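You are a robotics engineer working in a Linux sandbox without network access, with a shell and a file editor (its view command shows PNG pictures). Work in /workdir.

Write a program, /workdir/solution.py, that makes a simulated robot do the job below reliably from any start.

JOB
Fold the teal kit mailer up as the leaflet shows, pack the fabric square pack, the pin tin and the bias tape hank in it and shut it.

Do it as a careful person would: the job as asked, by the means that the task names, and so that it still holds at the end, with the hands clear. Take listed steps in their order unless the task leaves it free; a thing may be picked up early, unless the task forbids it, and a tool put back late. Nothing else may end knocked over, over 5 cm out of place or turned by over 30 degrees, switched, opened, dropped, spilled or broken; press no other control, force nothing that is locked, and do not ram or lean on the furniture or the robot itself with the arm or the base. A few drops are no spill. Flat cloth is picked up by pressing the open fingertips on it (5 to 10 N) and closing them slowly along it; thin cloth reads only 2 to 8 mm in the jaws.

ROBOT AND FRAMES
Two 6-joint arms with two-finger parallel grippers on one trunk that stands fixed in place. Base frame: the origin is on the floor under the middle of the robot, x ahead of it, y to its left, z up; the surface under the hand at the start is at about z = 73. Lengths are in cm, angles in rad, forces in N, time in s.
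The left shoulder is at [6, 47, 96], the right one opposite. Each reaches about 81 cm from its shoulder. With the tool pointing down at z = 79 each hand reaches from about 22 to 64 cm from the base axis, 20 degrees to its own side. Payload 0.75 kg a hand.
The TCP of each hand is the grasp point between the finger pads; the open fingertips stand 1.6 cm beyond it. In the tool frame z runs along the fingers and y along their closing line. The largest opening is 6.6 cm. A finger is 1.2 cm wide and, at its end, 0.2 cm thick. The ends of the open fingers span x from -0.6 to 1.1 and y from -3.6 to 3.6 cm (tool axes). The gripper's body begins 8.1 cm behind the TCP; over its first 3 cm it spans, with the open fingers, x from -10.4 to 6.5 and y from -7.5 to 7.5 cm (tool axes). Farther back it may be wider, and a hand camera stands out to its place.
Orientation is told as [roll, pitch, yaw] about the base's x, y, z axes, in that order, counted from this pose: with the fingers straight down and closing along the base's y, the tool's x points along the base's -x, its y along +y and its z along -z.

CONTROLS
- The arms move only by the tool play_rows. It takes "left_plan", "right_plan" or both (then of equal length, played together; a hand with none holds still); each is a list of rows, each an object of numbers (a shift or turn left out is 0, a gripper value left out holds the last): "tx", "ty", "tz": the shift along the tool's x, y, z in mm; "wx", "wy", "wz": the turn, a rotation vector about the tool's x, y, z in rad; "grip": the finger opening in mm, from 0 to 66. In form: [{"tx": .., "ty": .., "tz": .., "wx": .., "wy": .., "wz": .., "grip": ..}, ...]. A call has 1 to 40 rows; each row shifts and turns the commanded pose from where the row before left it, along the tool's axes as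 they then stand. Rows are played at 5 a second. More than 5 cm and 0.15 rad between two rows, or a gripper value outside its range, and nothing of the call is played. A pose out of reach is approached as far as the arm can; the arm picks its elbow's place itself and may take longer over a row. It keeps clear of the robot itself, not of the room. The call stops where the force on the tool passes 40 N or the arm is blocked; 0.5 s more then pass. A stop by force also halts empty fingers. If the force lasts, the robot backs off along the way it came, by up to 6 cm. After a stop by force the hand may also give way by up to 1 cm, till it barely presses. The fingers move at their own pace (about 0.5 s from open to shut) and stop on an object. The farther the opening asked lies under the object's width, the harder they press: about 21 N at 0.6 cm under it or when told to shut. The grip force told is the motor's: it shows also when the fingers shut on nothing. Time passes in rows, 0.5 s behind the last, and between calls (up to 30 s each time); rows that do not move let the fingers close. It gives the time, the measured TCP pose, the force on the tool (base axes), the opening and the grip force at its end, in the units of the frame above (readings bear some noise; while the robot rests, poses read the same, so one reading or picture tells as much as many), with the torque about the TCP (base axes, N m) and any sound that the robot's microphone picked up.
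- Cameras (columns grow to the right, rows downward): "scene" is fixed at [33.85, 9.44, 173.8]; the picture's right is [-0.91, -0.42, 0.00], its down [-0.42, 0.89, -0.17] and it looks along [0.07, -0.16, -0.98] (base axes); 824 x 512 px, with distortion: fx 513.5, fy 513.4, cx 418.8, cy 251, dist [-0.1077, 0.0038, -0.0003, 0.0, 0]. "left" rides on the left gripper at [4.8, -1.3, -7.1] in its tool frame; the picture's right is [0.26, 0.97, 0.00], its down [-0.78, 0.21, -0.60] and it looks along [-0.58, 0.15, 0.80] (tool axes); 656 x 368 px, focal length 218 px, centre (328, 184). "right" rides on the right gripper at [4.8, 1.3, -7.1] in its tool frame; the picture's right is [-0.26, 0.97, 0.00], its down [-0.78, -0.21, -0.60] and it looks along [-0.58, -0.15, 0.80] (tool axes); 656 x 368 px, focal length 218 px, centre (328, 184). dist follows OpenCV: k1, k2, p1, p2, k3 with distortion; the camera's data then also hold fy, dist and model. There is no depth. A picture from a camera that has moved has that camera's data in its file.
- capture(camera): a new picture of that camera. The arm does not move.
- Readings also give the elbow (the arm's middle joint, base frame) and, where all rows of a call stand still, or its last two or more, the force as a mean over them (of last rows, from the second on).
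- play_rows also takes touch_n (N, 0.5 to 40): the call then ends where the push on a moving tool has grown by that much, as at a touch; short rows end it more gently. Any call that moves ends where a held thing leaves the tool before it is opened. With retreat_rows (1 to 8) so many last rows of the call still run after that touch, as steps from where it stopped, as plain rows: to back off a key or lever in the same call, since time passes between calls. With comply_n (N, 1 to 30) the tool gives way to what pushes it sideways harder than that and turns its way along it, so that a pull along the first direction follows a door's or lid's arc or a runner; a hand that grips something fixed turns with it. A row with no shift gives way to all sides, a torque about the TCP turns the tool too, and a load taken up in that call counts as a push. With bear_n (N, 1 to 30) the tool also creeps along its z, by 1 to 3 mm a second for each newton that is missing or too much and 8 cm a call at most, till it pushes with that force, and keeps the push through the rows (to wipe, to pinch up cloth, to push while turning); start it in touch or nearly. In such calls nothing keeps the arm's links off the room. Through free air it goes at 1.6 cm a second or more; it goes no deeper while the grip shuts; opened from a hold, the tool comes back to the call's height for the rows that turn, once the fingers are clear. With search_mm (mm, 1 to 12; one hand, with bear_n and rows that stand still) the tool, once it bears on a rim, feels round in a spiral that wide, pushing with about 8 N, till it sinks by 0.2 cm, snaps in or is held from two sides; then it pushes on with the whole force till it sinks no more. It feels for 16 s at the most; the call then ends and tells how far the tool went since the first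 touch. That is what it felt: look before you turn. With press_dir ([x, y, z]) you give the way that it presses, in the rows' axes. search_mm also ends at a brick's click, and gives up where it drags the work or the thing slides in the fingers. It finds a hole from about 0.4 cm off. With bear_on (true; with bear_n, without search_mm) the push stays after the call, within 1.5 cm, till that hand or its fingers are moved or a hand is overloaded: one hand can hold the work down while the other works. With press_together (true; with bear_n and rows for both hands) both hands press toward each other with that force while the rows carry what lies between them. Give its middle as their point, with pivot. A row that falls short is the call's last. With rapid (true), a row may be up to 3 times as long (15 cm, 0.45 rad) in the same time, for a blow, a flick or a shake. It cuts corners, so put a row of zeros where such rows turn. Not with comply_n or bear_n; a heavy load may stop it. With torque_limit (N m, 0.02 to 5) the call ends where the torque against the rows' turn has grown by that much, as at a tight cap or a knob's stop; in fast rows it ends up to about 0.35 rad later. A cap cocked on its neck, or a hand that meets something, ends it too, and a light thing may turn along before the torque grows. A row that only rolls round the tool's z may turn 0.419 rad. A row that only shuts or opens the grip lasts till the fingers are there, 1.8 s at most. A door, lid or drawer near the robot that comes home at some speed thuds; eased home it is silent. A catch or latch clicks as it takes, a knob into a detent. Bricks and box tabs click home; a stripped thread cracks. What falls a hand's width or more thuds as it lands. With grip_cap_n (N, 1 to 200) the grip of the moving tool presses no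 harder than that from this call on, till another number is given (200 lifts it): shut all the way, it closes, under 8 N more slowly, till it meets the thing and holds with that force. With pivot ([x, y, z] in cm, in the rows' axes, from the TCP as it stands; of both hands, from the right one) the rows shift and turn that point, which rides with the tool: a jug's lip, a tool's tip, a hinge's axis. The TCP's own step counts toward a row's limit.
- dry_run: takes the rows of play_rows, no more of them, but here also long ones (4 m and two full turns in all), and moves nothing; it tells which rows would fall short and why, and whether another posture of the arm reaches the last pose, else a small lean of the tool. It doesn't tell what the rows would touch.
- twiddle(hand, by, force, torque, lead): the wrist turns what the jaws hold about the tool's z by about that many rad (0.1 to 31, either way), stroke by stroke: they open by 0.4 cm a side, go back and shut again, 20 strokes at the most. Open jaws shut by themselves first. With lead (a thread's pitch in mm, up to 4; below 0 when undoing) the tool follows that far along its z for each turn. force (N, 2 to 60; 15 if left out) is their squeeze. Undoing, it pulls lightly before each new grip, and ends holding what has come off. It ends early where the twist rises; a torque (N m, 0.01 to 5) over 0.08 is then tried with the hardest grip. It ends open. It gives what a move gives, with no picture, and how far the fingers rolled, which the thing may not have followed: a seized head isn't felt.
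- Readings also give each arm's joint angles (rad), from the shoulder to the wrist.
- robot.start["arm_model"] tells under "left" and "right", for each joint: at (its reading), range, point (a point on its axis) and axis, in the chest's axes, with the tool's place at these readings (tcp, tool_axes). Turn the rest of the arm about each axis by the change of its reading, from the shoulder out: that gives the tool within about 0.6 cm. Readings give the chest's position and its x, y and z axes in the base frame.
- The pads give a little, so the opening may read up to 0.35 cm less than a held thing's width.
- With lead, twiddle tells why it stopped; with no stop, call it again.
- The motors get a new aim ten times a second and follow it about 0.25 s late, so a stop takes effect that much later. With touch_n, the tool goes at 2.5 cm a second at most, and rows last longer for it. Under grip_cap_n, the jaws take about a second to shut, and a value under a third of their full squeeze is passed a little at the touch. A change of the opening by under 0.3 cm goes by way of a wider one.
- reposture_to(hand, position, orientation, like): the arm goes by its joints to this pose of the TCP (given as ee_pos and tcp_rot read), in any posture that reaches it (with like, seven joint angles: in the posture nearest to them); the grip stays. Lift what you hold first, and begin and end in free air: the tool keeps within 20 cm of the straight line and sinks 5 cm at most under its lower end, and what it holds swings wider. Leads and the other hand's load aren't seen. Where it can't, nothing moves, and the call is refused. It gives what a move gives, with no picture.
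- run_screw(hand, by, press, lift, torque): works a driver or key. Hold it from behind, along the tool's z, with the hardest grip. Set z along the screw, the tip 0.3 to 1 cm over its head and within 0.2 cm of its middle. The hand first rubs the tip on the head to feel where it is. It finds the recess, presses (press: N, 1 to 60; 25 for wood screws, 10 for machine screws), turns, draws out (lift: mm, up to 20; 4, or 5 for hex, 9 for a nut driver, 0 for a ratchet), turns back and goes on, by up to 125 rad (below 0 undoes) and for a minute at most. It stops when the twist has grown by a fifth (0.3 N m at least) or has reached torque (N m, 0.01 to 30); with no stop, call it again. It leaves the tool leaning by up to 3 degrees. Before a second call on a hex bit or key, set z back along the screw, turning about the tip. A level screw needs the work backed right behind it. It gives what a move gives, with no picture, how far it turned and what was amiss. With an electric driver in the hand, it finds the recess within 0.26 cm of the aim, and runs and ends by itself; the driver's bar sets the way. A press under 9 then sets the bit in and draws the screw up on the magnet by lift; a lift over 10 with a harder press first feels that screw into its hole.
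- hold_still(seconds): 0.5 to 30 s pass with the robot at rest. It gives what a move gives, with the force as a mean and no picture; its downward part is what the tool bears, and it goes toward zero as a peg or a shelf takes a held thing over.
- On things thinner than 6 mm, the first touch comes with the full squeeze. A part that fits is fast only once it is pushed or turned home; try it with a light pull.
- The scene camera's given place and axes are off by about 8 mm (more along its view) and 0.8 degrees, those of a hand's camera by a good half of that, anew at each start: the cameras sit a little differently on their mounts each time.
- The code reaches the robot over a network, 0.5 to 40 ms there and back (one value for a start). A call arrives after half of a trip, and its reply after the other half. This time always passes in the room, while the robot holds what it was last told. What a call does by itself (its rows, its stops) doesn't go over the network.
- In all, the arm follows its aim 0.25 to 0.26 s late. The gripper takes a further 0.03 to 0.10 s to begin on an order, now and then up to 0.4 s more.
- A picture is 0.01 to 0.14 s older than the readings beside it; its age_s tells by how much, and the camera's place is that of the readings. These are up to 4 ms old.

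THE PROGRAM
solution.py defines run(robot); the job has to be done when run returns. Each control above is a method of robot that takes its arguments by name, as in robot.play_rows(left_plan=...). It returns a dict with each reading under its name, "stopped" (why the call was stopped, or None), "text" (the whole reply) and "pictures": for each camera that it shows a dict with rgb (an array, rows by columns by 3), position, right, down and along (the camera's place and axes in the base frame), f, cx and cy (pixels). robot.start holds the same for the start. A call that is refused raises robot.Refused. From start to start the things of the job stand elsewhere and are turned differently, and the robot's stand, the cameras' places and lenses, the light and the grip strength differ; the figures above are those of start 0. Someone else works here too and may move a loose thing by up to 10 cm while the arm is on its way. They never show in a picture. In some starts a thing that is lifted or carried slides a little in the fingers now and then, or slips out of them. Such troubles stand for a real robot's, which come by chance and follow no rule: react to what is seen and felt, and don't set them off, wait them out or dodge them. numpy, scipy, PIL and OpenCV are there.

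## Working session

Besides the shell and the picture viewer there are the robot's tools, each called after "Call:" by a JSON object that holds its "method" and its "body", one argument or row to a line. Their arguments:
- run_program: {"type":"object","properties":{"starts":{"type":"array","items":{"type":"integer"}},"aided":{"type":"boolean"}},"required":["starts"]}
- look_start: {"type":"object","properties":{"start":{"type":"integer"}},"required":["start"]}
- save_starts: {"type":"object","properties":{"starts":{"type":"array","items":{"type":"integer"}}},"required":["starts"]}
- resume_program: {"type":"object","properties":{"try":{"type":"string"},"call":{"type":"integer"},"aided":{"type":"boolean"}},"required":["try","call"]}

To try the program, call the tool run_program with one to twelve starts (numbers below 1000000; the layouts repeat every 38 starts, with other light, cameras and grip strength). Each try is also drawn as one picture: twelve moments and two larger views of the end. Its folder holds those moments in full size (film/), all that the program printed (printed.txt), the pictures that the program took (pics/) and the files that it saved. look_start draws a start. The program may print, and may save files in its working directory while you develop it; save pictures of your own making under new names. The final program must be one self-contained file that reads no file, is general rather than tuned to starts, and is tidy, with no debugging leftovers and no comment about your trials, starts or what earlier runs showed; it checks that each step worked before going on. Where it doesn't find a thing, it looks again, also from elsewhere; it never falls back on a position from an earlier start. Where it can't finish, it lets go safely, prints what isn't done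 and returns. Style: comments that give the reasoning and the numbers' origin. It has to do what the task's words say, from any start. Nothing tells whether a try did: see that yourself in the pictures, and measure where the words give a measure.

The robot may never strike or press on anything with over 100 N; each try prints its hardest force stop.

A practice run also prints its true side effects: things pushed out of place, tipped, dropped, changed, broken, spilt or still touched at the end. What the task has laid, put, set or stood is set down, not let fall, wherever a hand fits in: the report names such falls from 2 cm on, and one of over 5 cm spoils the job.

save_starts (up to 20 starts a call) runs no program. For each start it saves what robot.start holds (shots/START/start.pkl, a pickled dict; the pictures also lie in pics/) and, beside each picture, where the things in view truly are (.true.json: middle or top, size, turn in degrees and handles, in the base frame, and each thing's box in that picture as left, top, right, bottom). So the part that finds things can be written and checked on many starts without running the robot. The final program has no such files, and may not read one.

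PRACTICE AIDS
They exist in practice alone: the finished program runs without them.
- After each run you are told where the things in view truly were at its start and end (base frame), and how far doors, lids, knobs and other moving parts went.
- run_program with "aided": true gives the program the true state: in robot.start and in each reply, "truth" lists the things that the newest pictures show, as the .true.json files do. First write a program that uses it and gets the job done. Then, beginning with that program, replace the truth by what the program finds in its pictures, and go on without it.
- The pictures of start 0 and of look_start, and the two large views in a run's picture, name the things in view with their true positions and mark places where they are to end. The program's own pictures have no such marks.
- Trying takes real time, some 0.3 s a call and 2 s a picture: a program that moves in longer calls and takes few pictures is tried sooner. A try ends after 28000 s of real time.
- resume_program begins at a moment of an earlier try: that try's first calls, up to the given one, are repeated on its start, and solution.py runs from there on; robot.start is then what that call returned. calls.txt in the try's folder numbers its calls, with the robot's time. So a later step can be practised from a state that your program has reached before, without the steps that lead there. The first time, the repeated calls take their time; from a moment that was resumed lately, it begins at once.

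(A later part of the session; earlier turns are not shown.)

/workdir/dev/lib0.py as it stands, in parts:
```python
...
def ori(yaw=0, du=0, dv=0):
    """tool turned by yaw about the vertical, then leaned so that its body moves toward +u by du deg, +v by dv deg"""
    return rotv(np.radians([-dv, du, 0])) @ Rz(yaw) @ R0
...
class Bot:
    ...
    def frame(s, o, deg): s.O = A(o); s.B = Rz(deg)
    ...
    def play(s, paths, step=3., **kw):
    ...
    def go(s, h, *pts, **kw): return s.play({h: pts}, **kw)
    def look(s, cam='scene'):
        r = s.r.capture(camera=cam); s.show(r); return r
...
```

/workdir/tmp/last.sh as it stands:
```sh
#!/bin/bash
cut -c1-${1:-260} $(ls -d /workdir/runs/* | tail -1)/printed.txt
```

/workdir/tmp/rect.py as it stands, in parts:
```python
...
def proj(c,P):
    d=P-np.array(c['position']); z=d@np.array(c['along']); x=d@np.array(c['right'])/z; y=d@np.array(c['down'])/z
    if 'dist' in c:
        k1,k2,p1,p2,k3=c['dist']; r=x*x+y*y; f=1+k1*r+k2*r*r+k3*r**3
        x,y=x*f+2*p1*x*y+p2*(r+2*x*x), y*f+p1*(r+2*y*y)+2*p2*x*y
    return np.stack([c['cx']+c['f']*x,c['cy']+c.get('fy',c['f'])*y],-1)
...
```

```bash
cd /workdir; tmp/last.sh 300| head -16; CTR=[30,-5,75] Z=130 python3 tmp/mont.py - - 3 .8
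```

```text
3.2 l [ 2.  8. 12.] err [-0.03  0.29  0.11] rot [0. 0. 0.] F [-6.3   9.64  1.6 ] g 0.01
3.2 r [-13.2  -6.   10. ] err [0.87 0.24 0.57] rot [ 0. -1. -1.] F [0.74 0.66 5.2 ] g 0.0
4.5 l [2. 8. 2.] err [ 0.28 -0.35  0.45] rot [-0. -0. -0.] F [ 0.31 -1.72  4.  ] g 0.01
4.5 r [-13.2  -6.    2. ] err [0.82 0.4  0.68] rot [ 0. -1. -1.] F [1.61 2.12 4.8 ] g 0.0
5.3 l [2. 8. 1.] err [ 0.26 -0.28  0.46] rot [-0. -0.  0.] F [ 1.03 -1.46  2.8 ] g 0.01
6.0 l [2.  8.  0.5] err [ 0.24 -0.26  0.44] rot [-0. -0.  0.] F [ 0.71 -1.74  3.8 ] g 0.01
6.8 l [2. 8. 0.] err [ 0.24 -0.29  0.75] rot [-0. -0.  0.] F [-3.36  4.68  7.9 ] g 0.01
7.5 l [ 2.   8.  -0.4] err [ 0.26 -0.33  1.14] rot [-0. -0.  0.] F [-6.4   9.75 13.8 ] g 0.01
8.2 l [ 2.   8.  -0.8] err [ 0.34 -0.45  1.52] rot [-1. -0.  0.] F [-5.95  8.72 16.2 ] g 0.01
9.0 r [-13.2  -6.    1. ] err [0.76 0.36 1.55] rot [ 0. -1. -1.] F [0.85 0.96 3.9 ] g 0.0 right hand out of reach, approached as far as the arm can: row 1 (row 1: the arm would meet the robot's body; short by 0.9 cm and 0.0 rad)
9.7 r [-13.2  -6.    0.5] err [0.74 0.33 1.98] rot [-0.  0.  0.] F [0.8  1.96 3.9 ] g 0.0 right hand out of reach, approached as far as the arm can: row 1 (row 1: the arm would meet the robot's body; short by 2.3 cm and 0.0 rad)
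10.4 r [-13.2  -6.    0.2] err [0.73 0.32 2.27] rot [0. 0. 0.] F [-0.51  1.73  4.3 ] g 0.0 right hand out of reach, approached as far as the arm can: row 1 (row 1: the arm would meet the robot's body; short by 2.4 cm and 0.0 rad)
11.2 r [-13.2  -6.    0. ] err [0.73 0.31 2.46] rot [0. 0. 0.] F [0.87 1.26 3.8 ] g 0.0 right hand out of reach, approached as far as the arm can: row 1 (row 1: the arm would meet the robot's body; short by 2.8 cm and 0.0 rad)
11.9 r [-13.2  -6.   -0.2] err [0.72 0.29 2.64] rot [0. 0. 0.] F [ 0.75 -1.04  4.4 ] g 0.0 right hand out of reach, approached as far as the arm can: row 1 (row 1: the arm would meet the robot's body; short by 2.7 cm and 0.0 rad)
   TRUTH box [ 0.09 -0.2   0.1 ] yaw 3.0 tilt 0 | 
12.7 r [-12.5  -6.   -0.1] err [0.01 0.29 2.53] rot [0. 0. 0.] F [-0.56  0.83  3.7 ] g 0.0 right hand out of reach, approached as far as the arm can: row 1 (row 1: the arm would meet the robot's body; short by 2.7 cm and 0.0 rad)
/workdir/runs/007_start16 10
```

View /workdir/tmp/a.png

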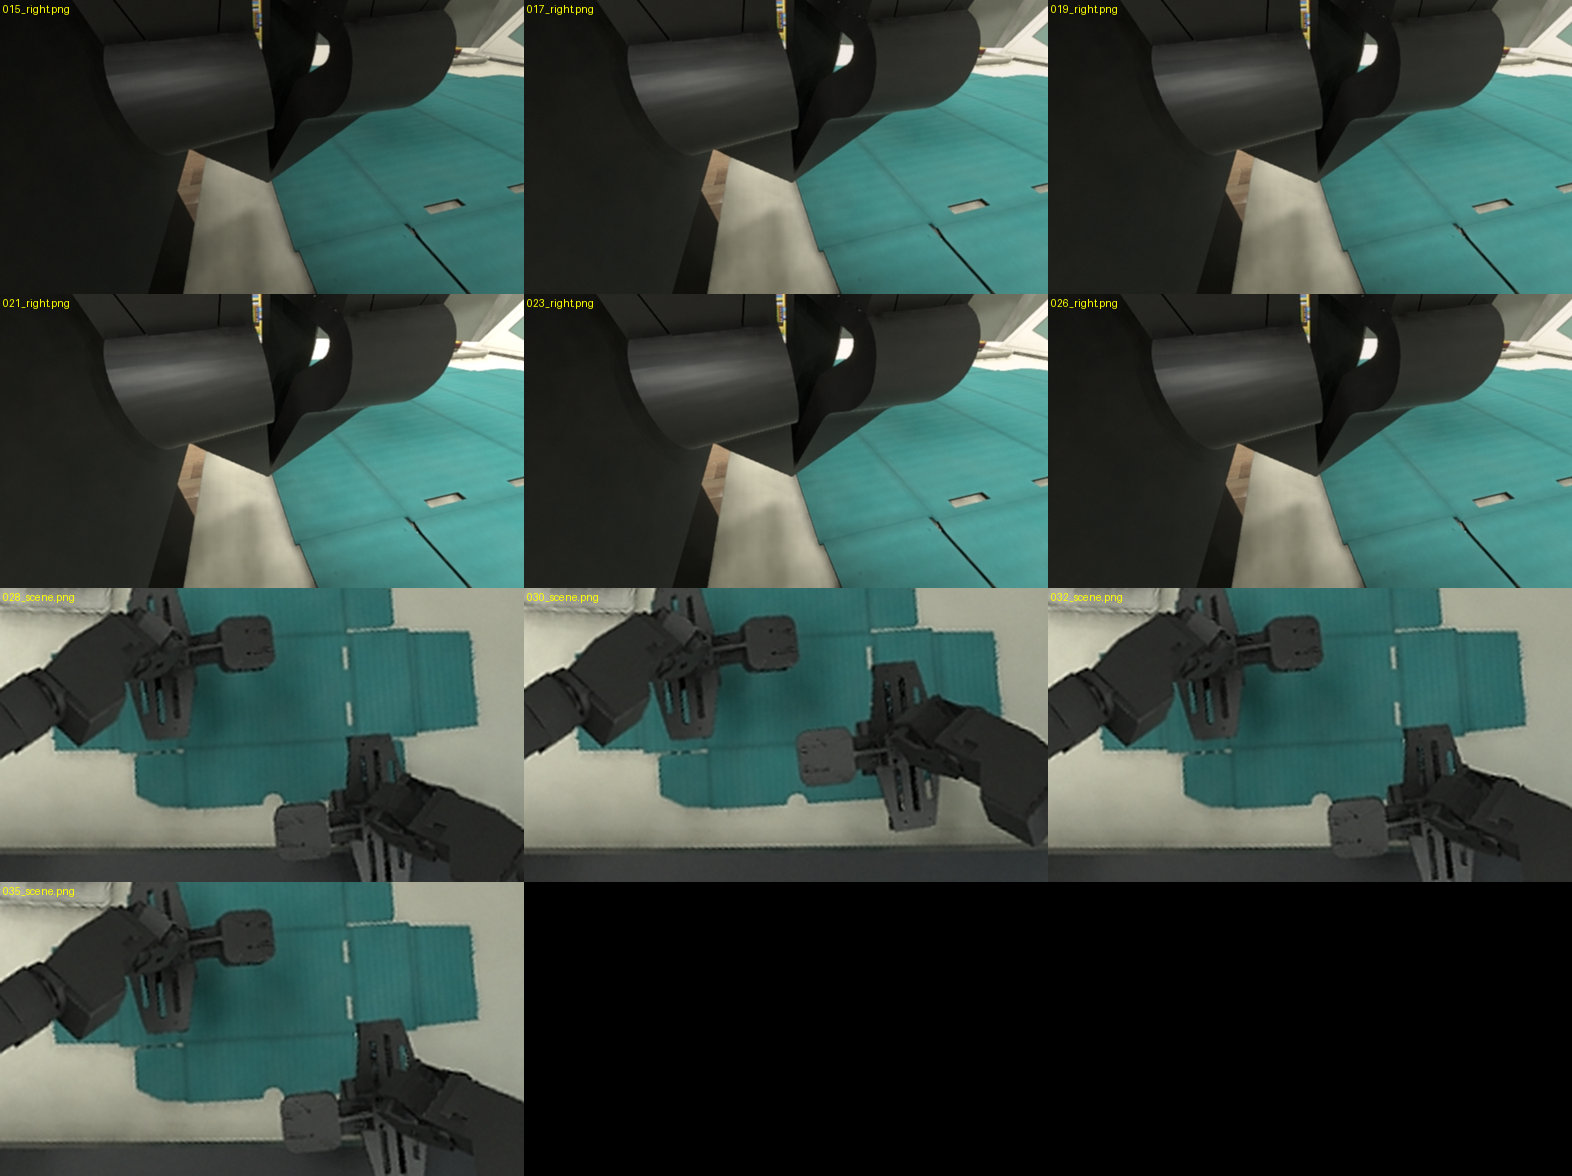

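```bash
cd /workdir; cat > tmp/top.py <<'E'
import sys; sys.path.insert(0,'tmp')
from rect import *
s=3.2
def top(i):
    n=f'shots/{i}/pics/000_scene'; c=json.load(open(n+'.json')); im=cv2.imread(n+'.png')
    X,Y=np.meshgrid(np.arange(90,0,-1/s),np.arange(45,-70,-1/s),indexing='ij')
    q=proj(c,np.stack([X,Y,0*X+73],-1)).astype(np.float32); o=cv2.remap(im,q[...,0],q[...,1],cv2.INTER_LINEAR)
    px=lambda x,y:(int((45-y)*s),int((90-x)*s))
    for y in (47,-47):
        cv2.circle(o,px(6,y),int(60*s),(0,0,255),1)
    cv2.circle(o,px(6,47),int(68*s),(255,0,255),1)
    cv2.line(o,px(20,45),px(20,-70),(0,255,255),1)
    cv2.putText(o,str(i),(5,20),0,.7,(0,255,0),2)
    return o
T=[top(i) for i in range(38)]; T+= [T[0]*0]*2
for k in (0,1):
    cv2.imwrite(f'tmp/top{k}.png',np.vstack([np.hstack(T[20*k+5*r:20*k+5*r+5]) for r in range(4)]))
E
python3 tmp/top.py
```

```text
(no output)
```

View /workdir/tmp/top0.png

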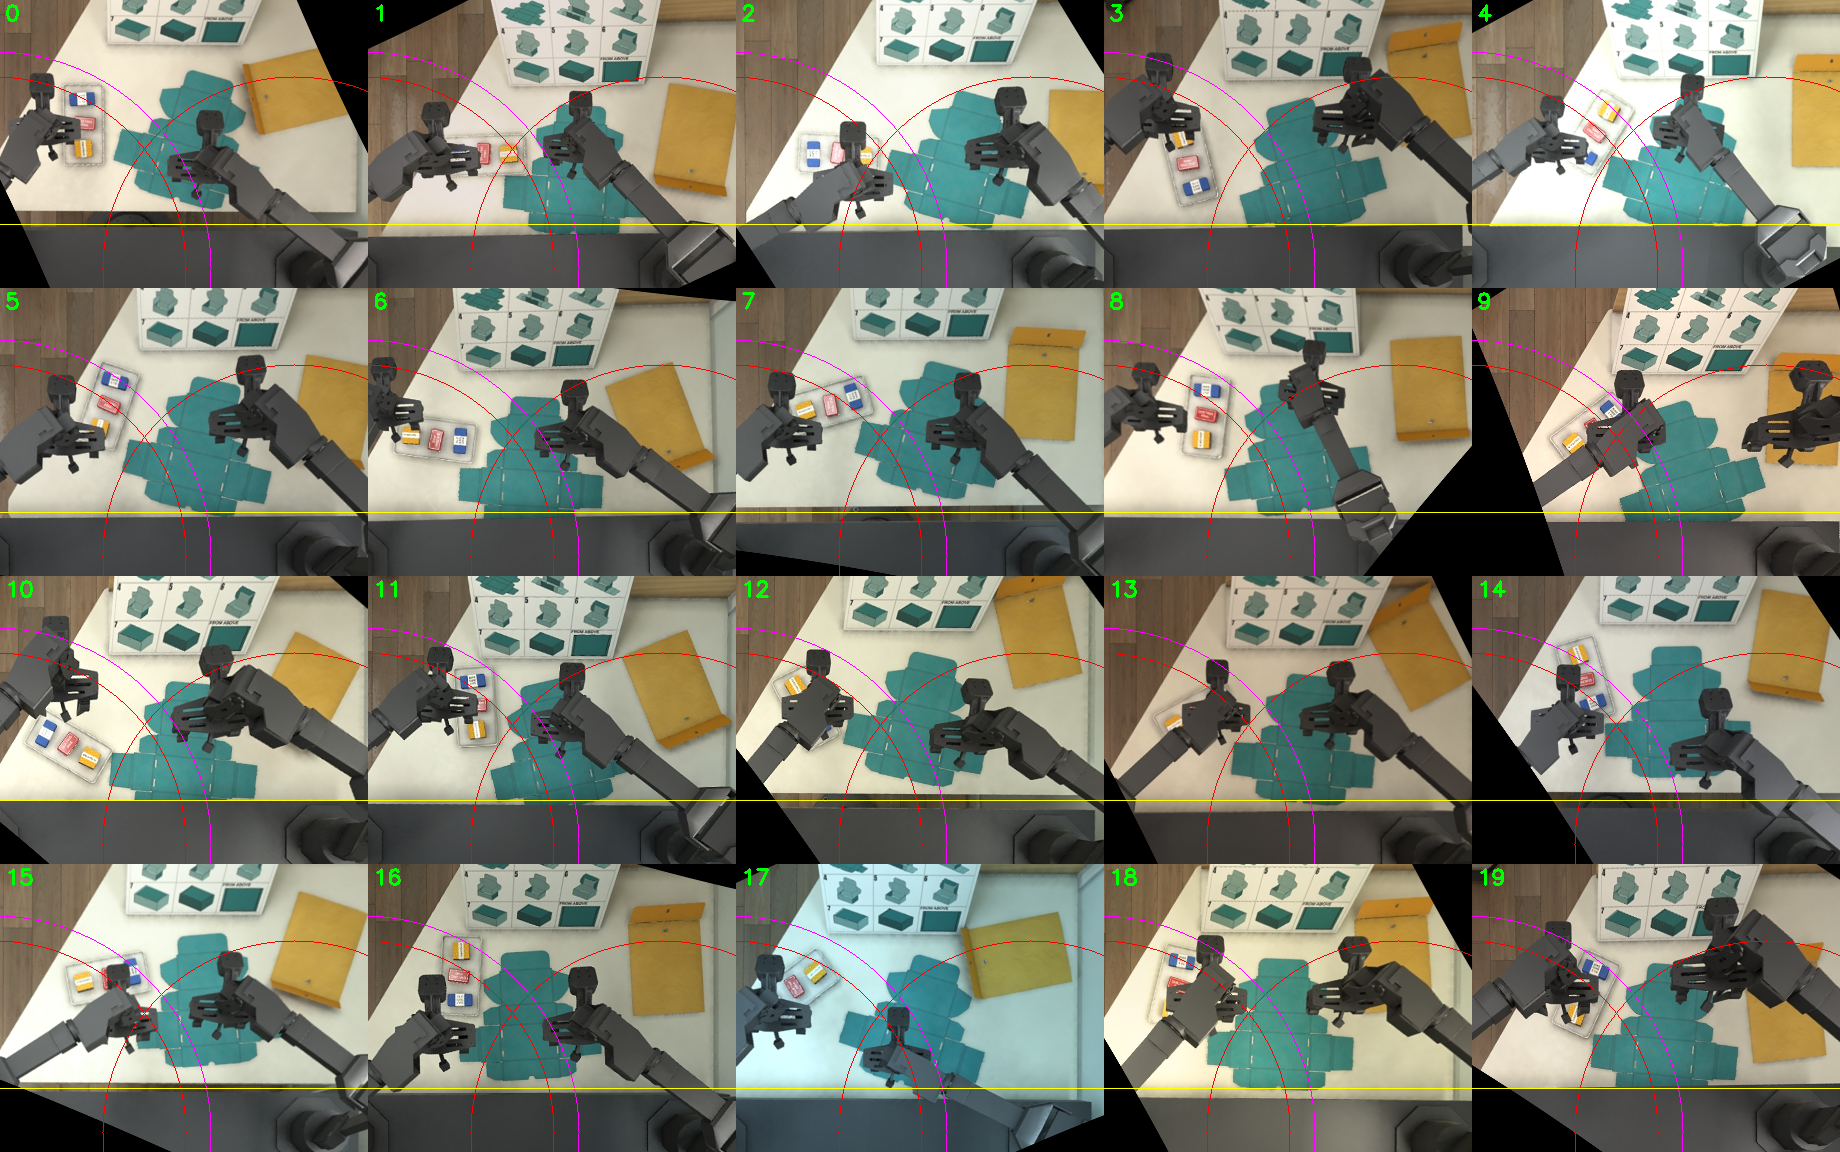

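View /workdir/tmp/top1.png

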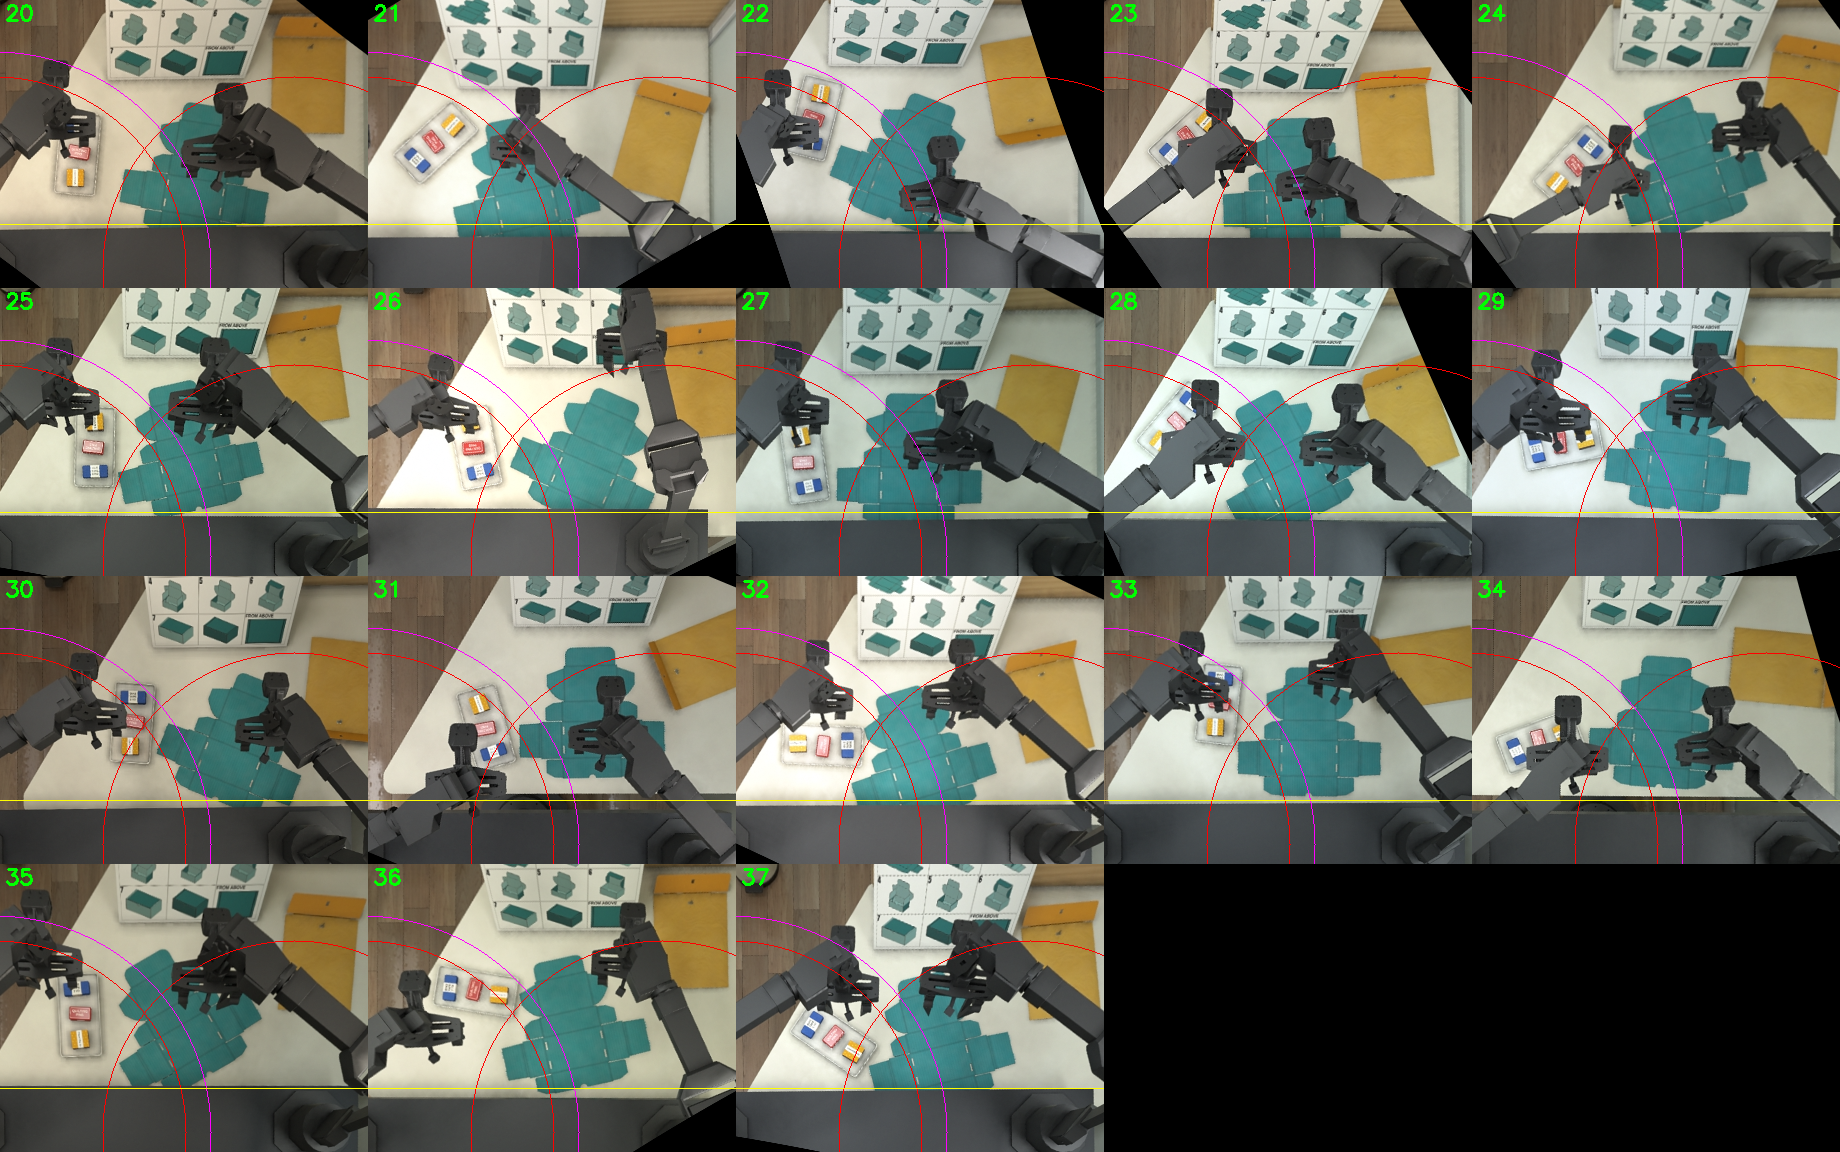

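```bash
cd /workdir; cat > dev/e1.py <<'E'
def arcv(r, a0, a1, n, u, R, h=-9.3, s=-1):
    return [([u, h + s * r * np.cos(np.radians(a)), .15 + r * np.sin(np.radians(a))], R) for a in np.linspace(a0, a1, n)]
def run(robot):
    b = Bot(robot); b.frame([33.5, -4.7, 73], 3)
    RL = ori(-90, 0, 15); RR = ori(0, 0, -20)
    b.play({'left': [([2, 7, 12], RL, 0)], 'right': [([0, -24, 10], RR, 0)]})
    b.play({'left': [([2, 7, 2], RL, 0)], 'right': [([0, -24, 2], RR, 0)]})
    b.go('left', ([2, 7, -.8],), step=.7)
    for z in (1, .5, 0.2, 0, -.2): b.go('right', ([0, -24, z],))
    b.look('right')
    for v in (-23, -22.5, -22.1, -21.7):
        b.go('right', ([0, v, -.1],)); b.look('right')
    b.go('right', ([0, -21.5, .5],), ([0, -21.1, 1.2],), step=.4); b.look('right')
    b.go('right', ([0, -19, 1.5],), step=.5); b.look('right')
    b.go('right', ([0, -14.5, 1.5],), step=.5); b.look('right')
    b.go('right', *arcv(5, 15, 45, 4, 0, RR), step=1); b.look('scene')
    b.go('right', *arcv(5, 45, 90, 5, 0, RR), step=1); b.look('scene')
    b.go('right', ([0, -22, 6],), step=1); b.look('scene')
    robot.hold_still(seconds=5); b.look('scene')
E
cat dev/lib0.py dev/e1.py > solution.py
```

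```text
(no output)
```

Call:
{"method": "run_program", "body": {
  "starts": [16],
  "aided": true
}}

```text
start 16: the program ran to its end; ended at 30 s after 31 calls; force stops 0; side effects: kit box is still touched; picture: runs/008_start16/film.png
truly, at the start (base frame, cm): teal kit mailer middle [33.5, -4.7, 73.1], turned -87.0 degrees; fabric square pack middle [61.9, 16.8, 74.2], turned 91.0 degrees; teal kit mailer inside top [33.9, -4.6, 73.3], turned -87.0 degrees; pin tin middle [54.1, 17.6, 74.2], turned 82.0 degrees; bias tape hank middle [46.6, 17.3, 74.2], turned 90.0 degrees; teal kit mailer right outer wall middle [34.2, -17.1, 73.1], turned to -0.0 degrees (shut 90.0, open 0.0); teal kit mailer right wall top middle [34.4, -20.6, 73.1], turned to 0.0 degrees (shut 90.0, open 0.0); teal kit mailer right front ear middle [25.5, -16.6, 73.1], turned to -0.0 degrees (shut 90.0, open 0.0); teal kit mailer right back ear middle [42.8, -15.7, 73.1], turned to 0.0 degrees (shut 90.0, open 0.0); teal kit mailer front wall middle [24.7, -5.1, 73.1], turned to 0.0 degrees (shut 90.0, open 0.0); teal kit mailer back wall middle [42.3, -4.2, 73.1], turned to -0.0 degrees (shut 90.0, open 0.0); teal kit mailer left inner wall middle [32.4, 14.7, 73.1], turned to 0.0 degrees (shut 90.0, open 0.0); teal kit mailer left wall top middle [32.6, 11.3, 73.1], turned to 0.0 degrees (shut 90.0, open 0.0); teal kit mailer right inner wall middle [34.6, -24.1, 73.1], turned to 0.0 degrees (shut 90.0, open 0.0); teal kit mailer left outer wall middle [32.8, 7.8, 73.1], turned to -0.0 degrees (shut 90.0, open 0.0); teal kit mailer left front ear middle [24.2, 6.3, 73.1], turned to -0.0 degrees (shut 90.0, open 0.0)
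truly, at the end (base frame, cm): teal kit mailer middle [34.1, -3.9, 73.1], turned -90.0 degrees; fabric square pack middle [61.9, 16.8, 74.2], turned 91.0 degrees; teal kit mailer inside top [34.5, -3.9, 73.3], turned -90.0 degrees; pin tin middle [54.1, 17.6, 74.2], turned 82.0 degrees; bias tape hank middle [46.6, 17.3, 74.2], turned 90.0 degrees; teal kit mailer left outer wall middle [34.1, 8.6, 73.2], turned to 0.0 degrees (shut 90.0, open 0.0); teal kit mailer left back ear middle [42.7, 7.7, 73.2], turned to 0.1 degrees (shut 90.0, open 0.0); teal kit mailer right inner wall middle [34.3, -23.3, 73.3], turned to 0.8 degrees (shut 90.0, open 0.0); teal kit mailer left wall top middle [34.0, 12.1, 73.2], turned to 0.0 degrees (shut 90.0, open 0.0); teal kit mailer back wall middle [43.0, -3.8, 73.1], turned to 0.0 degrees (shut 90.0, open 0.0); teal kit mailer right wall top middle [34.3, -19.9, 73.2], turned to 1.0 degrees (shut 90.0, open 0.0); teal kit mailer left front ear middle [25.4, 7.6, 73.2], turned to 0.1 degrees (shut 90.0, open 0.0); teal kit mailer left inner wall middle [34.0, 15.5, 73.2], turned to 0.0 degrees (shut 90.0, open 0.0); teal kit mailer right outer wall middle [34.2, -16.4, 73.2], turned to 0.0 degrees (shut 90.0, open 0.0); teal kit mailer front wall middle [25.4, -3.9, 73.2], turned to 0.1 degrees (shut 90.0, open 0.0); teal kit mailer left lid wing middle [51.5, 6.8, 73.2], turned to 0.1 degrees (shut 90.0, open 0.0)
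truly, parts that move: teal kit mailer right outer wall turns from 90 (shut) to 0 (open) degrees: -0 at the start, -0 to 1.3 on the way, 0 at the end; teal kit mailer right wall top turns from 90 (shut) to 0 (open) degrees: 0 at the start, 0 to 1.5 on the way, 1 at the end; teal kit mailer right front ear turns from 90 (shut) to 0 (open) degrees: -0 at the start, -0 to -0 on the way, -0 at the end; teal kit mailer right back ear turns from 90 (shut) to 0 (open) degrees: 0 at the start, 0 to 0 on the way, 0 at the end; teal kit mailer front wall turns from 90 (shut) to 0 (open) degrees: 0 at the start, 0 to 0.2 on the way, 0.1 at the end; teal kit mailer back wall turns from 90 (shut) to 0 (open) degrees: -0 at the start, -0 to -0 on the way, 0 at the end; teal kit mailer left inner wall turns from 90 (shut) to 0 (open) degrees: 0 at the start, 0 to 0 on the way, 0 at the end; teal kit mailer left wall top turns from 90 (shut) to 0 (open) degrees: 0 at the start, 0 to 0 on the way, 0 at the end
 -0.2   0.45] rot [ 0. -0.  0.] F [ 0.08 -0.4   4.  ] g 0.01
4.4 r [ -0. -24.   2.] err [0.63 0.47 0.46] rot [ 1. -1. -0.] F [2.12 0.39 4.4 ] g 0.0
5.7 l [ 2.   7.  -0.8] err [ 0.41 -0.38  1.51] rot [-1. -0. -0.] F [-4.86  8.47 16.4 ] g 0.01
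6.4 r [ -0. -24.   1.] err [0.55 0.44 0.44] rot [ 1. -1. -0.] F [3.31 0.03 4.2 ] g 0.0
7.2 r [ -0.  -24.    0.5] err [0.53 0.44 0.46] rot [ 1. -1. -0.] F [2.13 0.49 4.3 ] g 0.0
7.9 r [ -0.  -24.    0.2] err [0.4  0.4  0.39] rot [ 1. -0. -0.] F [-1.54 -0.72  4.4 ] g 0.0
8.6 r [ -0. -24.   0.] err [0.46 0.43 0.41] rot [ 1. -1. -0.] F [ 1.06 -0.76  3.7 ] g 0.0
9.4 r [ -0.  -24.   -0.2] err [0.4  0.4  0.41] rot [ 1. -0. -0.] F [-0.12 -0.39  4.7 ] g 0.0
   TRUTH box [ 0.18 -0.31  0.1 ] yaw 3.0 tilt 0 | 
10.2 r [ -0.  -23.   -0.1] err [-0.01  0.2   0.23] rot [ 1. -0. -0.] F [-6.22 -2.18  4.6 ] g 0.0
   TRUTH box [ 0.18 -0.31  0.1 ] yaw 3.0 tilt 0 | 
10.9 r [  0.  -22.5  -0.1] err [ 0.07 -0.21  0.23] rot [ 1. -0. -1.] F [-6.11 -5.79  5.6 ] g 0.0
   TRUTH box [ 0.18 -0.31  0.1 ] yaw 3.0 tilt 0 | 
11.7 r [ -0.  -22.1  -0.1] err [ 0.22 -0.57  0.24] rot [ 0. -0. -1.] F [-7.77 -8.81  5.8 ] g 0.0
   TRUTH box [ 0.18 -0.31  0.1 ] yaw 3.0 tilt 0 | 
12.5 r [  0.  -21.7  -0.1] err [ 0.34 -0.97  0.22] rot [ 0. -0. -2.] F [ -6.69 -12.97   7.  ] g 0.0
   TRUTH box [ 0.18 -0.31  0.1 ] yaw 3.0 tilt 0 | 
14.1 r [ -0.  -21.1   1.2] err [ 0.08 -1.56 -0.77] rot [-1.  1. -2.] F [ -1.12 -11.76  -7.4 ] g 0.0
   TRUTH box [ 0.18 -0.31  0.1 ] yaw 3.0 tilt 0 | right outer wall=1 
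15.6 r [  0.  -19.    1.5] err [ 0.57 -2.75 -0.75] rot [-1.  1. -4.] F [ -7.24 -23.55  -0.2 ] g 0.0
   TRUTH box [0.43 0.58 0.1 ] yaw 0.0 tilt 0 | right inner wall=2 right wall top=2 
18.0 r [  0.  -14.5   1.5] err [0.03 0.14 0.25] rot [ 0. -0. -0.] F [-5.91 -5.8   2.8 ] g 0.0
   TRUTH box [0.65 0.87 0.1 ] yaw 0.0 tilt 0 | right wall top=1 right inner wall=1 
19.4 r [ -0.   -12.84   3.69] err [-0.32 -0.21 -0.52] rot [-0.  1. -0.] F [ 0.02 -1.5  -6.1 ] g 0.0
   TRUTH box [0.65 0.87 0.1 ] yaw 0.0 tilt 0 | right wall top=1 right inner wall=1 
21.0 r [-0.   -9.3   5.15] err [-0.1  -0.04  0.09] rot [-0.  0. -0.] F [-5.44 -4.42  0.7 ] g 0.0
   TRUTH box [0.65 0.87 0.1 ] yaw 0.0 tilt 0 | right wall top=1 right inner wall=1 
24.2 r [  0. -22.   6.] err [ 0.11  0.35 -0.26] rot [ 0.  0. -0.] F [ 6.35  4.57 -4.6 ] g 0.0
   TRUTH box [0.65 0.87 0.1 ] yaw 0.0 tilt 0 | right inner wall=1 right wall top=1 
   TRUTH box [0.64 0.77 0.1 ] yaw 0.0 tilt 0 | right inner wall=1 right wall top=1
```

```bash
cd /workdir; tmp/last.sh 300| head -20; CTR=[33,-15,75] Z=130 python3 tmp/mont.py - - 3 .8
```

```text
3.0 l [ 2.  7. 12.] err [0.08 0.47 0.08] rot [1. 0. 1.] F [-5.6   9.71  1.9 ] g 0.01
3.0 r [ -0. -24.  10.] err [0.47 0.54 0.46] rot [ 1. -0. -0.] F [1.15 0.84 5.3 ] g 0.0
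4.4 l [2. 7. 2.] err [ 0.37 -0.2   0.45] rot [ 0. -0.  0.] F [ 0.08 -0.4   4.  ] g 0.01
4.4 r [ -0. -24.   2.] err [0.63 0.47 0.46] rot [ 1. -1. -0.] F [2.12 0.39 4.4 ] g 0.0
5.7 l [ 2.   7.  -0.8] err [ 0.41 -0.38  1.51] rot [-1. -0. -0.] F [-4.86  8.47 16.4 ] g 0.01
6.4 r [ -0. -24.   1.] err [0.55 0.44 0.44] rot [ 1. -1. -0.] F [3.31 0.03 4.2 ] g 0.0
7.2 r [ -0.  -24.    0.5] err [0.53 0.44 0.46] rot [ 1. -1. -0.] F [2.13 0.49 4.3 ] g 0.0
7.9 r [ -0.  -24.    0.2] err [0.4  0.4  0.39] rot [ 1. -0. -0.] F [-1.54 -0.72  4.4 ] g 0.0
8.6 r [ -0. -24.   0.] err [0.46 0.43 0.41] rot [ 1. -1. -0.] F [ 1.06 -0.76  3.7 ] g 0.0
9.4 r [ -0.  -24.   -0.2] err [0.4  0.4  0.41] rot [ 1. -0. -0.] F [-0.12 -0.39  4.7 ] g 0.0
   TRUTH box [ 0.18 -0.31  0.1 ] yaw 3.0 tilt 0 | 
10.2 r [ -0.  -23.   -0.1] err [-0.01  0.2   0.23] rot [ 1. -0. -0.] F [-6.22 -2.18  4.6 ] g 0.0
   TRUTH box [ 0.18 -0.31  0.1 ] yaw 3.0 tilt 0 | 
10.9 r [  0.  -22.5  -0.1] err [ 0.07 -0.21  0.23] rot [ 1. -0. -1.] F [-6.11 -5.79  5.6 ] g 0.0
   TRUTH box [ 0.18 -0.31  0.1 ] yaw 3.0 tilt 0 | 
11.7 r [ -0.  -22.1  -0.1] err [ 0.22 -0.57  0.24] rot [ 0. -0. -1.] F [-7.77 -8.81  5.8 ] g 0.0
   TRUTH box [ 0.18 -0.31  0.1 ] yaw 3.0 tilt 0 | 
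12.5 r [  0.  -21.7  -0.1] err [ 0.34 -0.97  0.22] rot [ 0. -0. -2.] F [ -6.69 -12.97   7.  ] g 0.0
   TRUTH box [ 0.18 -0.31  0.1 ] yaw 3.0 tilt 0 | 
14.1 r [ -0.  -21.1   1.2] err [ 0.08 -1.56 -0.77] rot [-1.  1. -2.] F [ -1.12 -11.76  -7.4 ] g 0.0
/workdir/runs/008_start16 12
```

View /workdir/tmp/a.png

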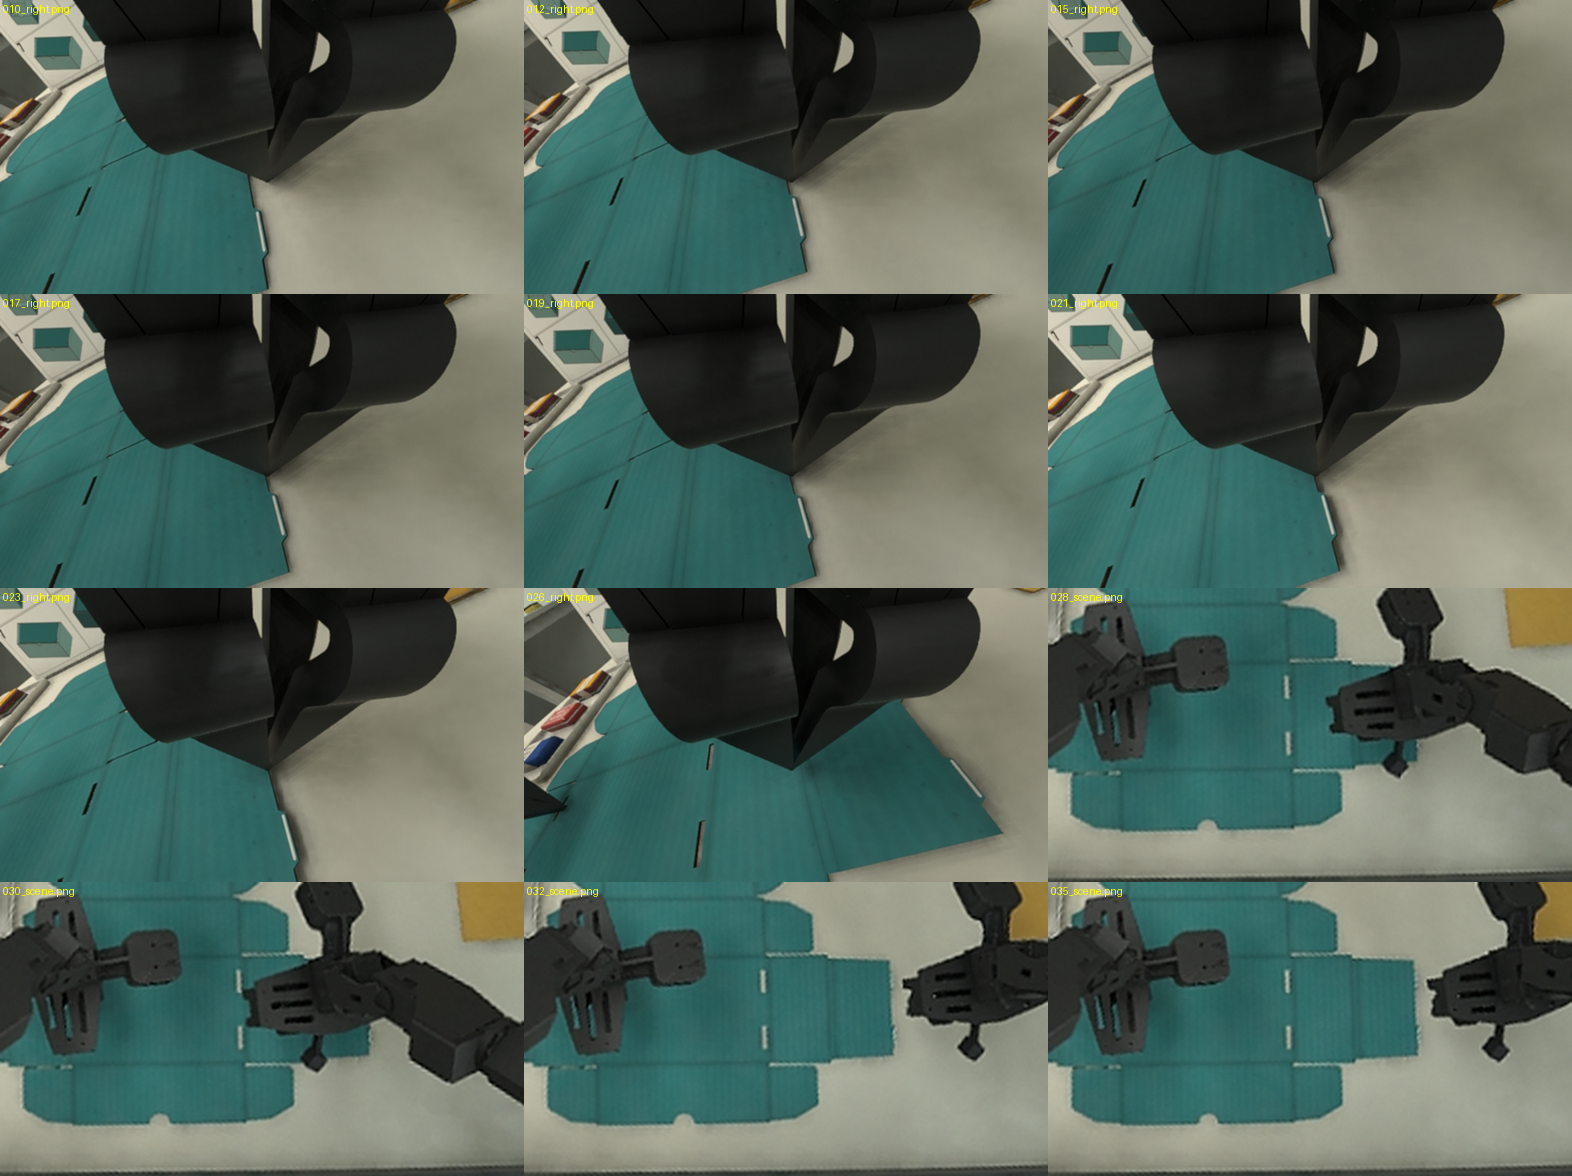

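```bash
cd /workdir; cat > dev/e1.py <<'E'
def arcv(r, a0, a1, n, u, R, h=-9.3, s=-1):
    return [([u, h + s * r * np.cos(np.radians(a)), .15 + r * np.sin(np.radians(a))], R) for a in np.linspace(a0, a1, n)]
def run(robot):
    b = Bot(robot); b.frame([33.5, -4.7, 73], 3)
    RL = ori(-90, 0, 15); RR = ori(0, 0, -35)
    b.play({'left': [([2, 7, 12], RL, 0)], 'right': [([0, -24, 10], RR, 0)]})
    b.play({'left': [([2, 7, 2], RL, 0)], 'right': [([0, -24, 2], RR, 0)]})
    b.go('left', ([2, 7, -.8],), step=.7)
    b.go('right', ([0, -24, -.6],), step=.7)
    b.go('right', ([0, -21.9, -.5],), step=.5); b.look('right')
    b.go('right', ([0, -21.9, 1.5],), step=.4); b.look('right')
    b.go('right', ([0, -21.3, 3],), step=.4); b.look('right')
    b.go('right', ([0, -19, 3],), step=.5); b.look('right')
    b.go('right', ([0, -14.5, 2],), step=.5); b.look('right')
    b.go('right', *arcv(5, 25, 45, 3, 0, RR), step=1); b.look('scene')
    b.go('right', *arcv(5, 45, 90, 5, 0, RR), step=1); b.look('scene')
    b.go('right', ([0, -24, 4],), step=1); b.look('scene')
    robot.hold_still(seconds=5); b.look('scene')
E
cat dev/lib0.py dev/e1.py > solution.py
```

```text
(no output)
```

Call:
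{"method": "run_program", "body": {
  "starts": [16],
  "aided": true
}}

```text
start 16: the program ran to its end; ended at 28 s after 22 calls; force stops 0; side effects: kit box is still touched; picture: runs/009_start16/film.png
truly, at the start (base frame, cm): teal kit mailer middle [33.5, -4.7, 73.1], turned -87.0 degrees; fabric square pack middle [61.9, 16.8, 74.2], turned 91.0 degrees; teal kit mailer inside top [33.9, -4.6, 73.3], turned -87.0 degrees; pin tin middle [54.1, 17.6, 74.2], turned 82.0 degrees; bias tape hank middle [46.6, 17.3, 74.2], turned 90.0 degrees; teal kit mailer right outer wall middle [34.2, -17.1, 73.1], turned to -0.0 degrees (shut 90.0, open 0.0); teal kit mailer right wall top middle [34.4, -20.6, 73.1], turned to 0.0 degrees (shut 90.0, open 0.0); teal kit mailer right front ear middle [25.5, -16.6, 73.1], turned to -0.0 degrees (shut 90.0, open 0.0); teal kit mailer right back ear middle [42.8, -15.7, 73.1], turned to 0.0 degrees (shut 90.0, open 0.0); teal kit mailer front wall middle [24.7, -5.1, 73.1], turned to 0.0 degrees (shut 90.0, open 0.0); teal kit mailer back wall middle [42.3, -4.2, 73.1], turned to -0.0 degrees (shut 90.0, open 0.0); teal kit mailer left inner wall middle [32.4, 14.7, 73.1], turned to 0.0 degrees (shut 90.0, open 0.0); teal kit mailer left wall top middle [32.6, 11.3, 73.1], turned to 0.0 degrees (shut 90.0, open 0.0); teal kit mailer right inner wall middle [34.6, -24.1, 73.1], turned to 0.0 degrees (shut 90.0, open 0.0); teal kit mailer left outer wall middle [32.8, 7.8, 73.1], turned to -0.0 degrees (shut 90.0, open 0.0); teal kit mailer left front ear middle [24.2, 6.3, 73.1], turned to -0.0 degrees (shut 90.0, open 0.0)
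truly, at the end (base frame, cm): teal kit mailer middle [33.8, -5.1, 73.1], turned -87.0 degrees; fabric square pack middle [61.9, 16.8, 74.2], turned 91.0 degrees; teal kit mailer inside top [34.2, -5.1, 73.3], turned -87.0 degrees; pin tin middle [54.1, 17.6, 74.2], turned 82.0 degrees; bias tape hank middle [46.6, 17.3, 74.2], turned 90.0 degrees; teal kit mailer left outer wall middle [33.1, 7.4, 73.2], turned to 0.0 degrees (shut 90.0, open 0.0); teal kit mailer right inner wall middle [34.7, -24.5, 73.3], turned to 0.8 degrees (shut 90.0, open 0.0); teal kit mailer left back ear middle [41.8, 6.8, 73.2], turned to 0.0 degrees (shut 90.0, open 0.0); teal kit mailer left wall top middle [32.9, 10.9, 73.2], turned to -0.0 degrees (shut 90.0, open 0.0); teal kit mailer right wall top middle [34.6, -21.1, 73.2], turned to 0.8 degrees (shut 90.0, open 0.0); teal kit mailer back wall middle [42.6, -4.6, 73.1], turned to 0.0 degrees (shut 90.0, open 0.0); teal kit mailer left inner wall middle [32.8, 14.3, 73.2], turned to -0.0 degrees (shut 90.0, open 0.0); teal kit mailer left front ear middle [24.5, 5.9, 73.2], turned to 0.0 degrees (shut 90.0, open 0.0); teal kit mailer right outer wall middle [34.4, -17.6, 73.2], turned to 0.5 degrees (shut 90.0, open 0.0); teal kit mailer front wall middle [25.0, -5.5, 73.2], turned to 0.1 degrees (shut 90.0, open 0.0); teal kit mailer left lid wing middle [50.7, 6.3, 73.2], turned to 0.0 degrees (shut 90.0, open 0.0)
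truly, parts that move: teal kit mailer right outer wall turns from 90 (shut) to 0 (open) degrees: -0 at the start, -0 to 0.5 on the way, 0.5 at the end; teal kit mailer right wall top turns from 90 (shut) to 0 (open) degrees: 0 at the start, 0 to 0.8 on the way, 0.8 at the end; teal kit mailer right front ear turns from 90 (shut) to 0 (open) degrees: -0 at the start, -0 to -0 on the way, -0 at the end; teal kit mailer right back ear turns from 90 (shut) to 0 (open) degrees: 0 at the start, 0 to 0 on the way, -0 at the end; teal kit mailer front wall turns from 90 (shut) to 0 (open) degrees: 0 at the start, 0 to 0.1 on the way, 0.1 at the end; teal kit mailer back wall turns from 90 (shut) to 0 (open) degrees: -0 at the start, -0 to -0 on the way, 0 at the end; teal kit mailer left inner wall turns from 90 (shut) to 0 (open) degrees: 0 at the start, 0 to 0 on the way, -0 at the end; teal kit mailer left wall top turns from 90 (shut) to 0 (open) degrees: 0 at the start, 0 to 0 on the way, -0 at the end
3.0 l [ 2.  7. 12.] err [0.08 0.47 0.08] rot [1. 0. 1.] F [-5.6   9.71  1.9 ] g 0.01
3.0 r [ -0. -24.  10.] err [0.51 0.47 0.41] rot [ 1. -1. -0.] F [1.13 0.54 5.  ] g 0.0
4.4 l [2. 7. 2.] err [ 0.37 -0.2   0.45] rot [ 0. -0.  0.] F [ 0.08 -0.4   4.  ] g 0.01
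4.4 r [ -0. -24.   2.] err [0.4  0.52 0.39] rot [ 1. -0. -0.] F [-1.19  0.16  5.1 ] g 0.0
5.7 l [ 2.   7.  -0.8] err [ 0.41 -0.37  1.51] rot [-1. -0. -0.] F [-4.5   7.75 15.9 ] g 0.01
7.1 r [ -0.  -24.   -0.6] err [0.01 0.47 0.82] rot [ 1. -0. -0.] F [-9.01 -5.64 18.6 ] g 0.0
8.7 r [ -0.  -21.9  -0.5] err [ 0.47 -1.19  0.75] rot [ 1. -0. -2.] F [-12.92 -21.15  24.2 ] g 0.0
   TRUTH box [ 0.18 -0.31  0.1 ] yaw 3.0 tilt 0 | 
10.3 r [ -0.  -21.9   1.5] err [ 0.05  0.28 -0.14] rot [1. 0. 0.] F [ 3.14  0.64 -6.9 ] g 0.0
   TRUTH box [ 0.18 -0.31  0.1 ] yaw 3.0 tilt 0 | right inner wall=1 right wall top=1 
11.8 r [ -0.  -21.3   3. ] err [ 0.12  0.2  -0.14] rot [ 1.  0. -0.] F [ 4.31  0.07 -7.  ] g 0.0
   TRUTH box [ 0.18 -0.31  0.1 ] yaw 3.0 tilt 0 | right inner wall=1 right wall top=1 
13.4 r [  0. -19.   3.] err [-0.24  0.06  0.03] rot [1. 0. 0.] F [-2.17 -1.19 -1.5 ] g 0.0
   TRUTH box [ 0.18 -0.31  0.1 ] yaw 3.0 tilt 0 | right inner wall=1 right wall top=1 
16.0 r [  0.  -14.5   2. ] err [0.04 0.07 0.42] rot [ 1. -0.  0.] F [-4.69 -3.46  3.6 ] g 0.0
   TRUTH box [ 0.18 -0.41  0.1 ] yaw 3.0 tilt 0 | right wall top=1 right inner wall=1 
17.2 r [ -0.   -12.84   3.69] err [-0.18 -0.1  -0.49] rot [ 0.  1. -0.] F [-1.58 -1.52 -5.6 ] g 0.0
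   TRUTH box [ 0.18 -0.41  0.1 ] yaw 3.0 tilt 0 | right wall top=1 right inner wall=1 
18.8 r [-0.   -9.3   5.15] err [-0.13 -0.22 -0.21] rot [ 0.  1. -0.] F [-3.19 -3.54 -2.7 ] g 0.0
   TRUTH box [ 0.18 -0.41  0.1 ] yaw 3.0 tilt 0 | right wall top=1 right inner wall=1 
22.4 r [ -0. -24.   4.] err [0.27 0.49 0.16] rot [ 1. -0. -0.] F [ 5.5   1.81 -3.6 ] g 0.0
   TRUTH box [ 0.18 -0.41  0.1 ] yaw 3.0 tilt 0 | right inner wall=1 right wall top=1 
   TRUTH box [ 0.28 -0.42  0.1 ] yaw 3.0 tilt 0 | right inner wall=1 right wall top=1
```

```bash
cd /workdir; tmp/last.sh 300| head -12; CTR=[33,-15,75] Z=130 python3 tmp/mont.py - - 3 .8
```

```text
3.0 l [ 2.  7. 12.] err [0.08 0.47 0.08] rot [1. 0. 1.] F [-5.6   9.71  1.9 ] g 0.01
3.0 r [ -0. -24.  10.] err [0.51 0.47 0.41] rot [ 1. -1. -0.] F [1.13 0.54 5.  ] g 0.0
4.4 l [2. 7. 2.] err [ 0.37 -0.2   0.45] rot [ 0. -0.  0.] F [ 0.08 -0.4   4.  ] g 0.01
4.4 r [ -0. -24.   2.] err [0.4  0.52 0.39] rot [ 1. -0. -0.] F [-1.19  0.16  5.1 ] g 0.0
5.7 l [ 2.   7.  -0.8] err [ 0.41 -0.37  1.51] rot [-1. -0. -0.] F [-4.5   7.75 15.9 ] g 0.01
7.1 r [ -0.  -24.   -0.6] err [0.01 0.47 0.82] rot [ 1. -0. -0.] F [-9.01 -5.64 18.6 ] g 0.0
8.7 r [ -0.  -21.9  -0.5] err [ 0.47 -1.19  0.75] rot [ 1. -0. -2.] F [-12.92 -21.15  24.2 ] g 0.0
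   TRUTH box [ 0.18 -0.31  0.1 ] yaw 3.0 tilt 0 | 
10.3 r [ -0.  -21.9   1.5] err [ 0.05  0.28 -0.14] rot [1. 0. 0.] F [ 3.14  0.64 -6.9 ] g 0.0
   TRUTH box [ 0.18 -0.31  0.1 ] yaw 3.0 tilt 0 | right inner wall=1 right wall top=1 
11.8 r [ -0.  -21.3   3. ] err [ 0.12  0.2  -0.14] rot [ 1.  0. -0.] F [ 4.31  0.07 -7.  ] g 0.0
   TRUTH box [ 0.18 -0.31  0.1 ] yaw 3.0 tilt 0 | right inner wall=1 right wall top=1 
/workdir/runs/009_start16 9
```

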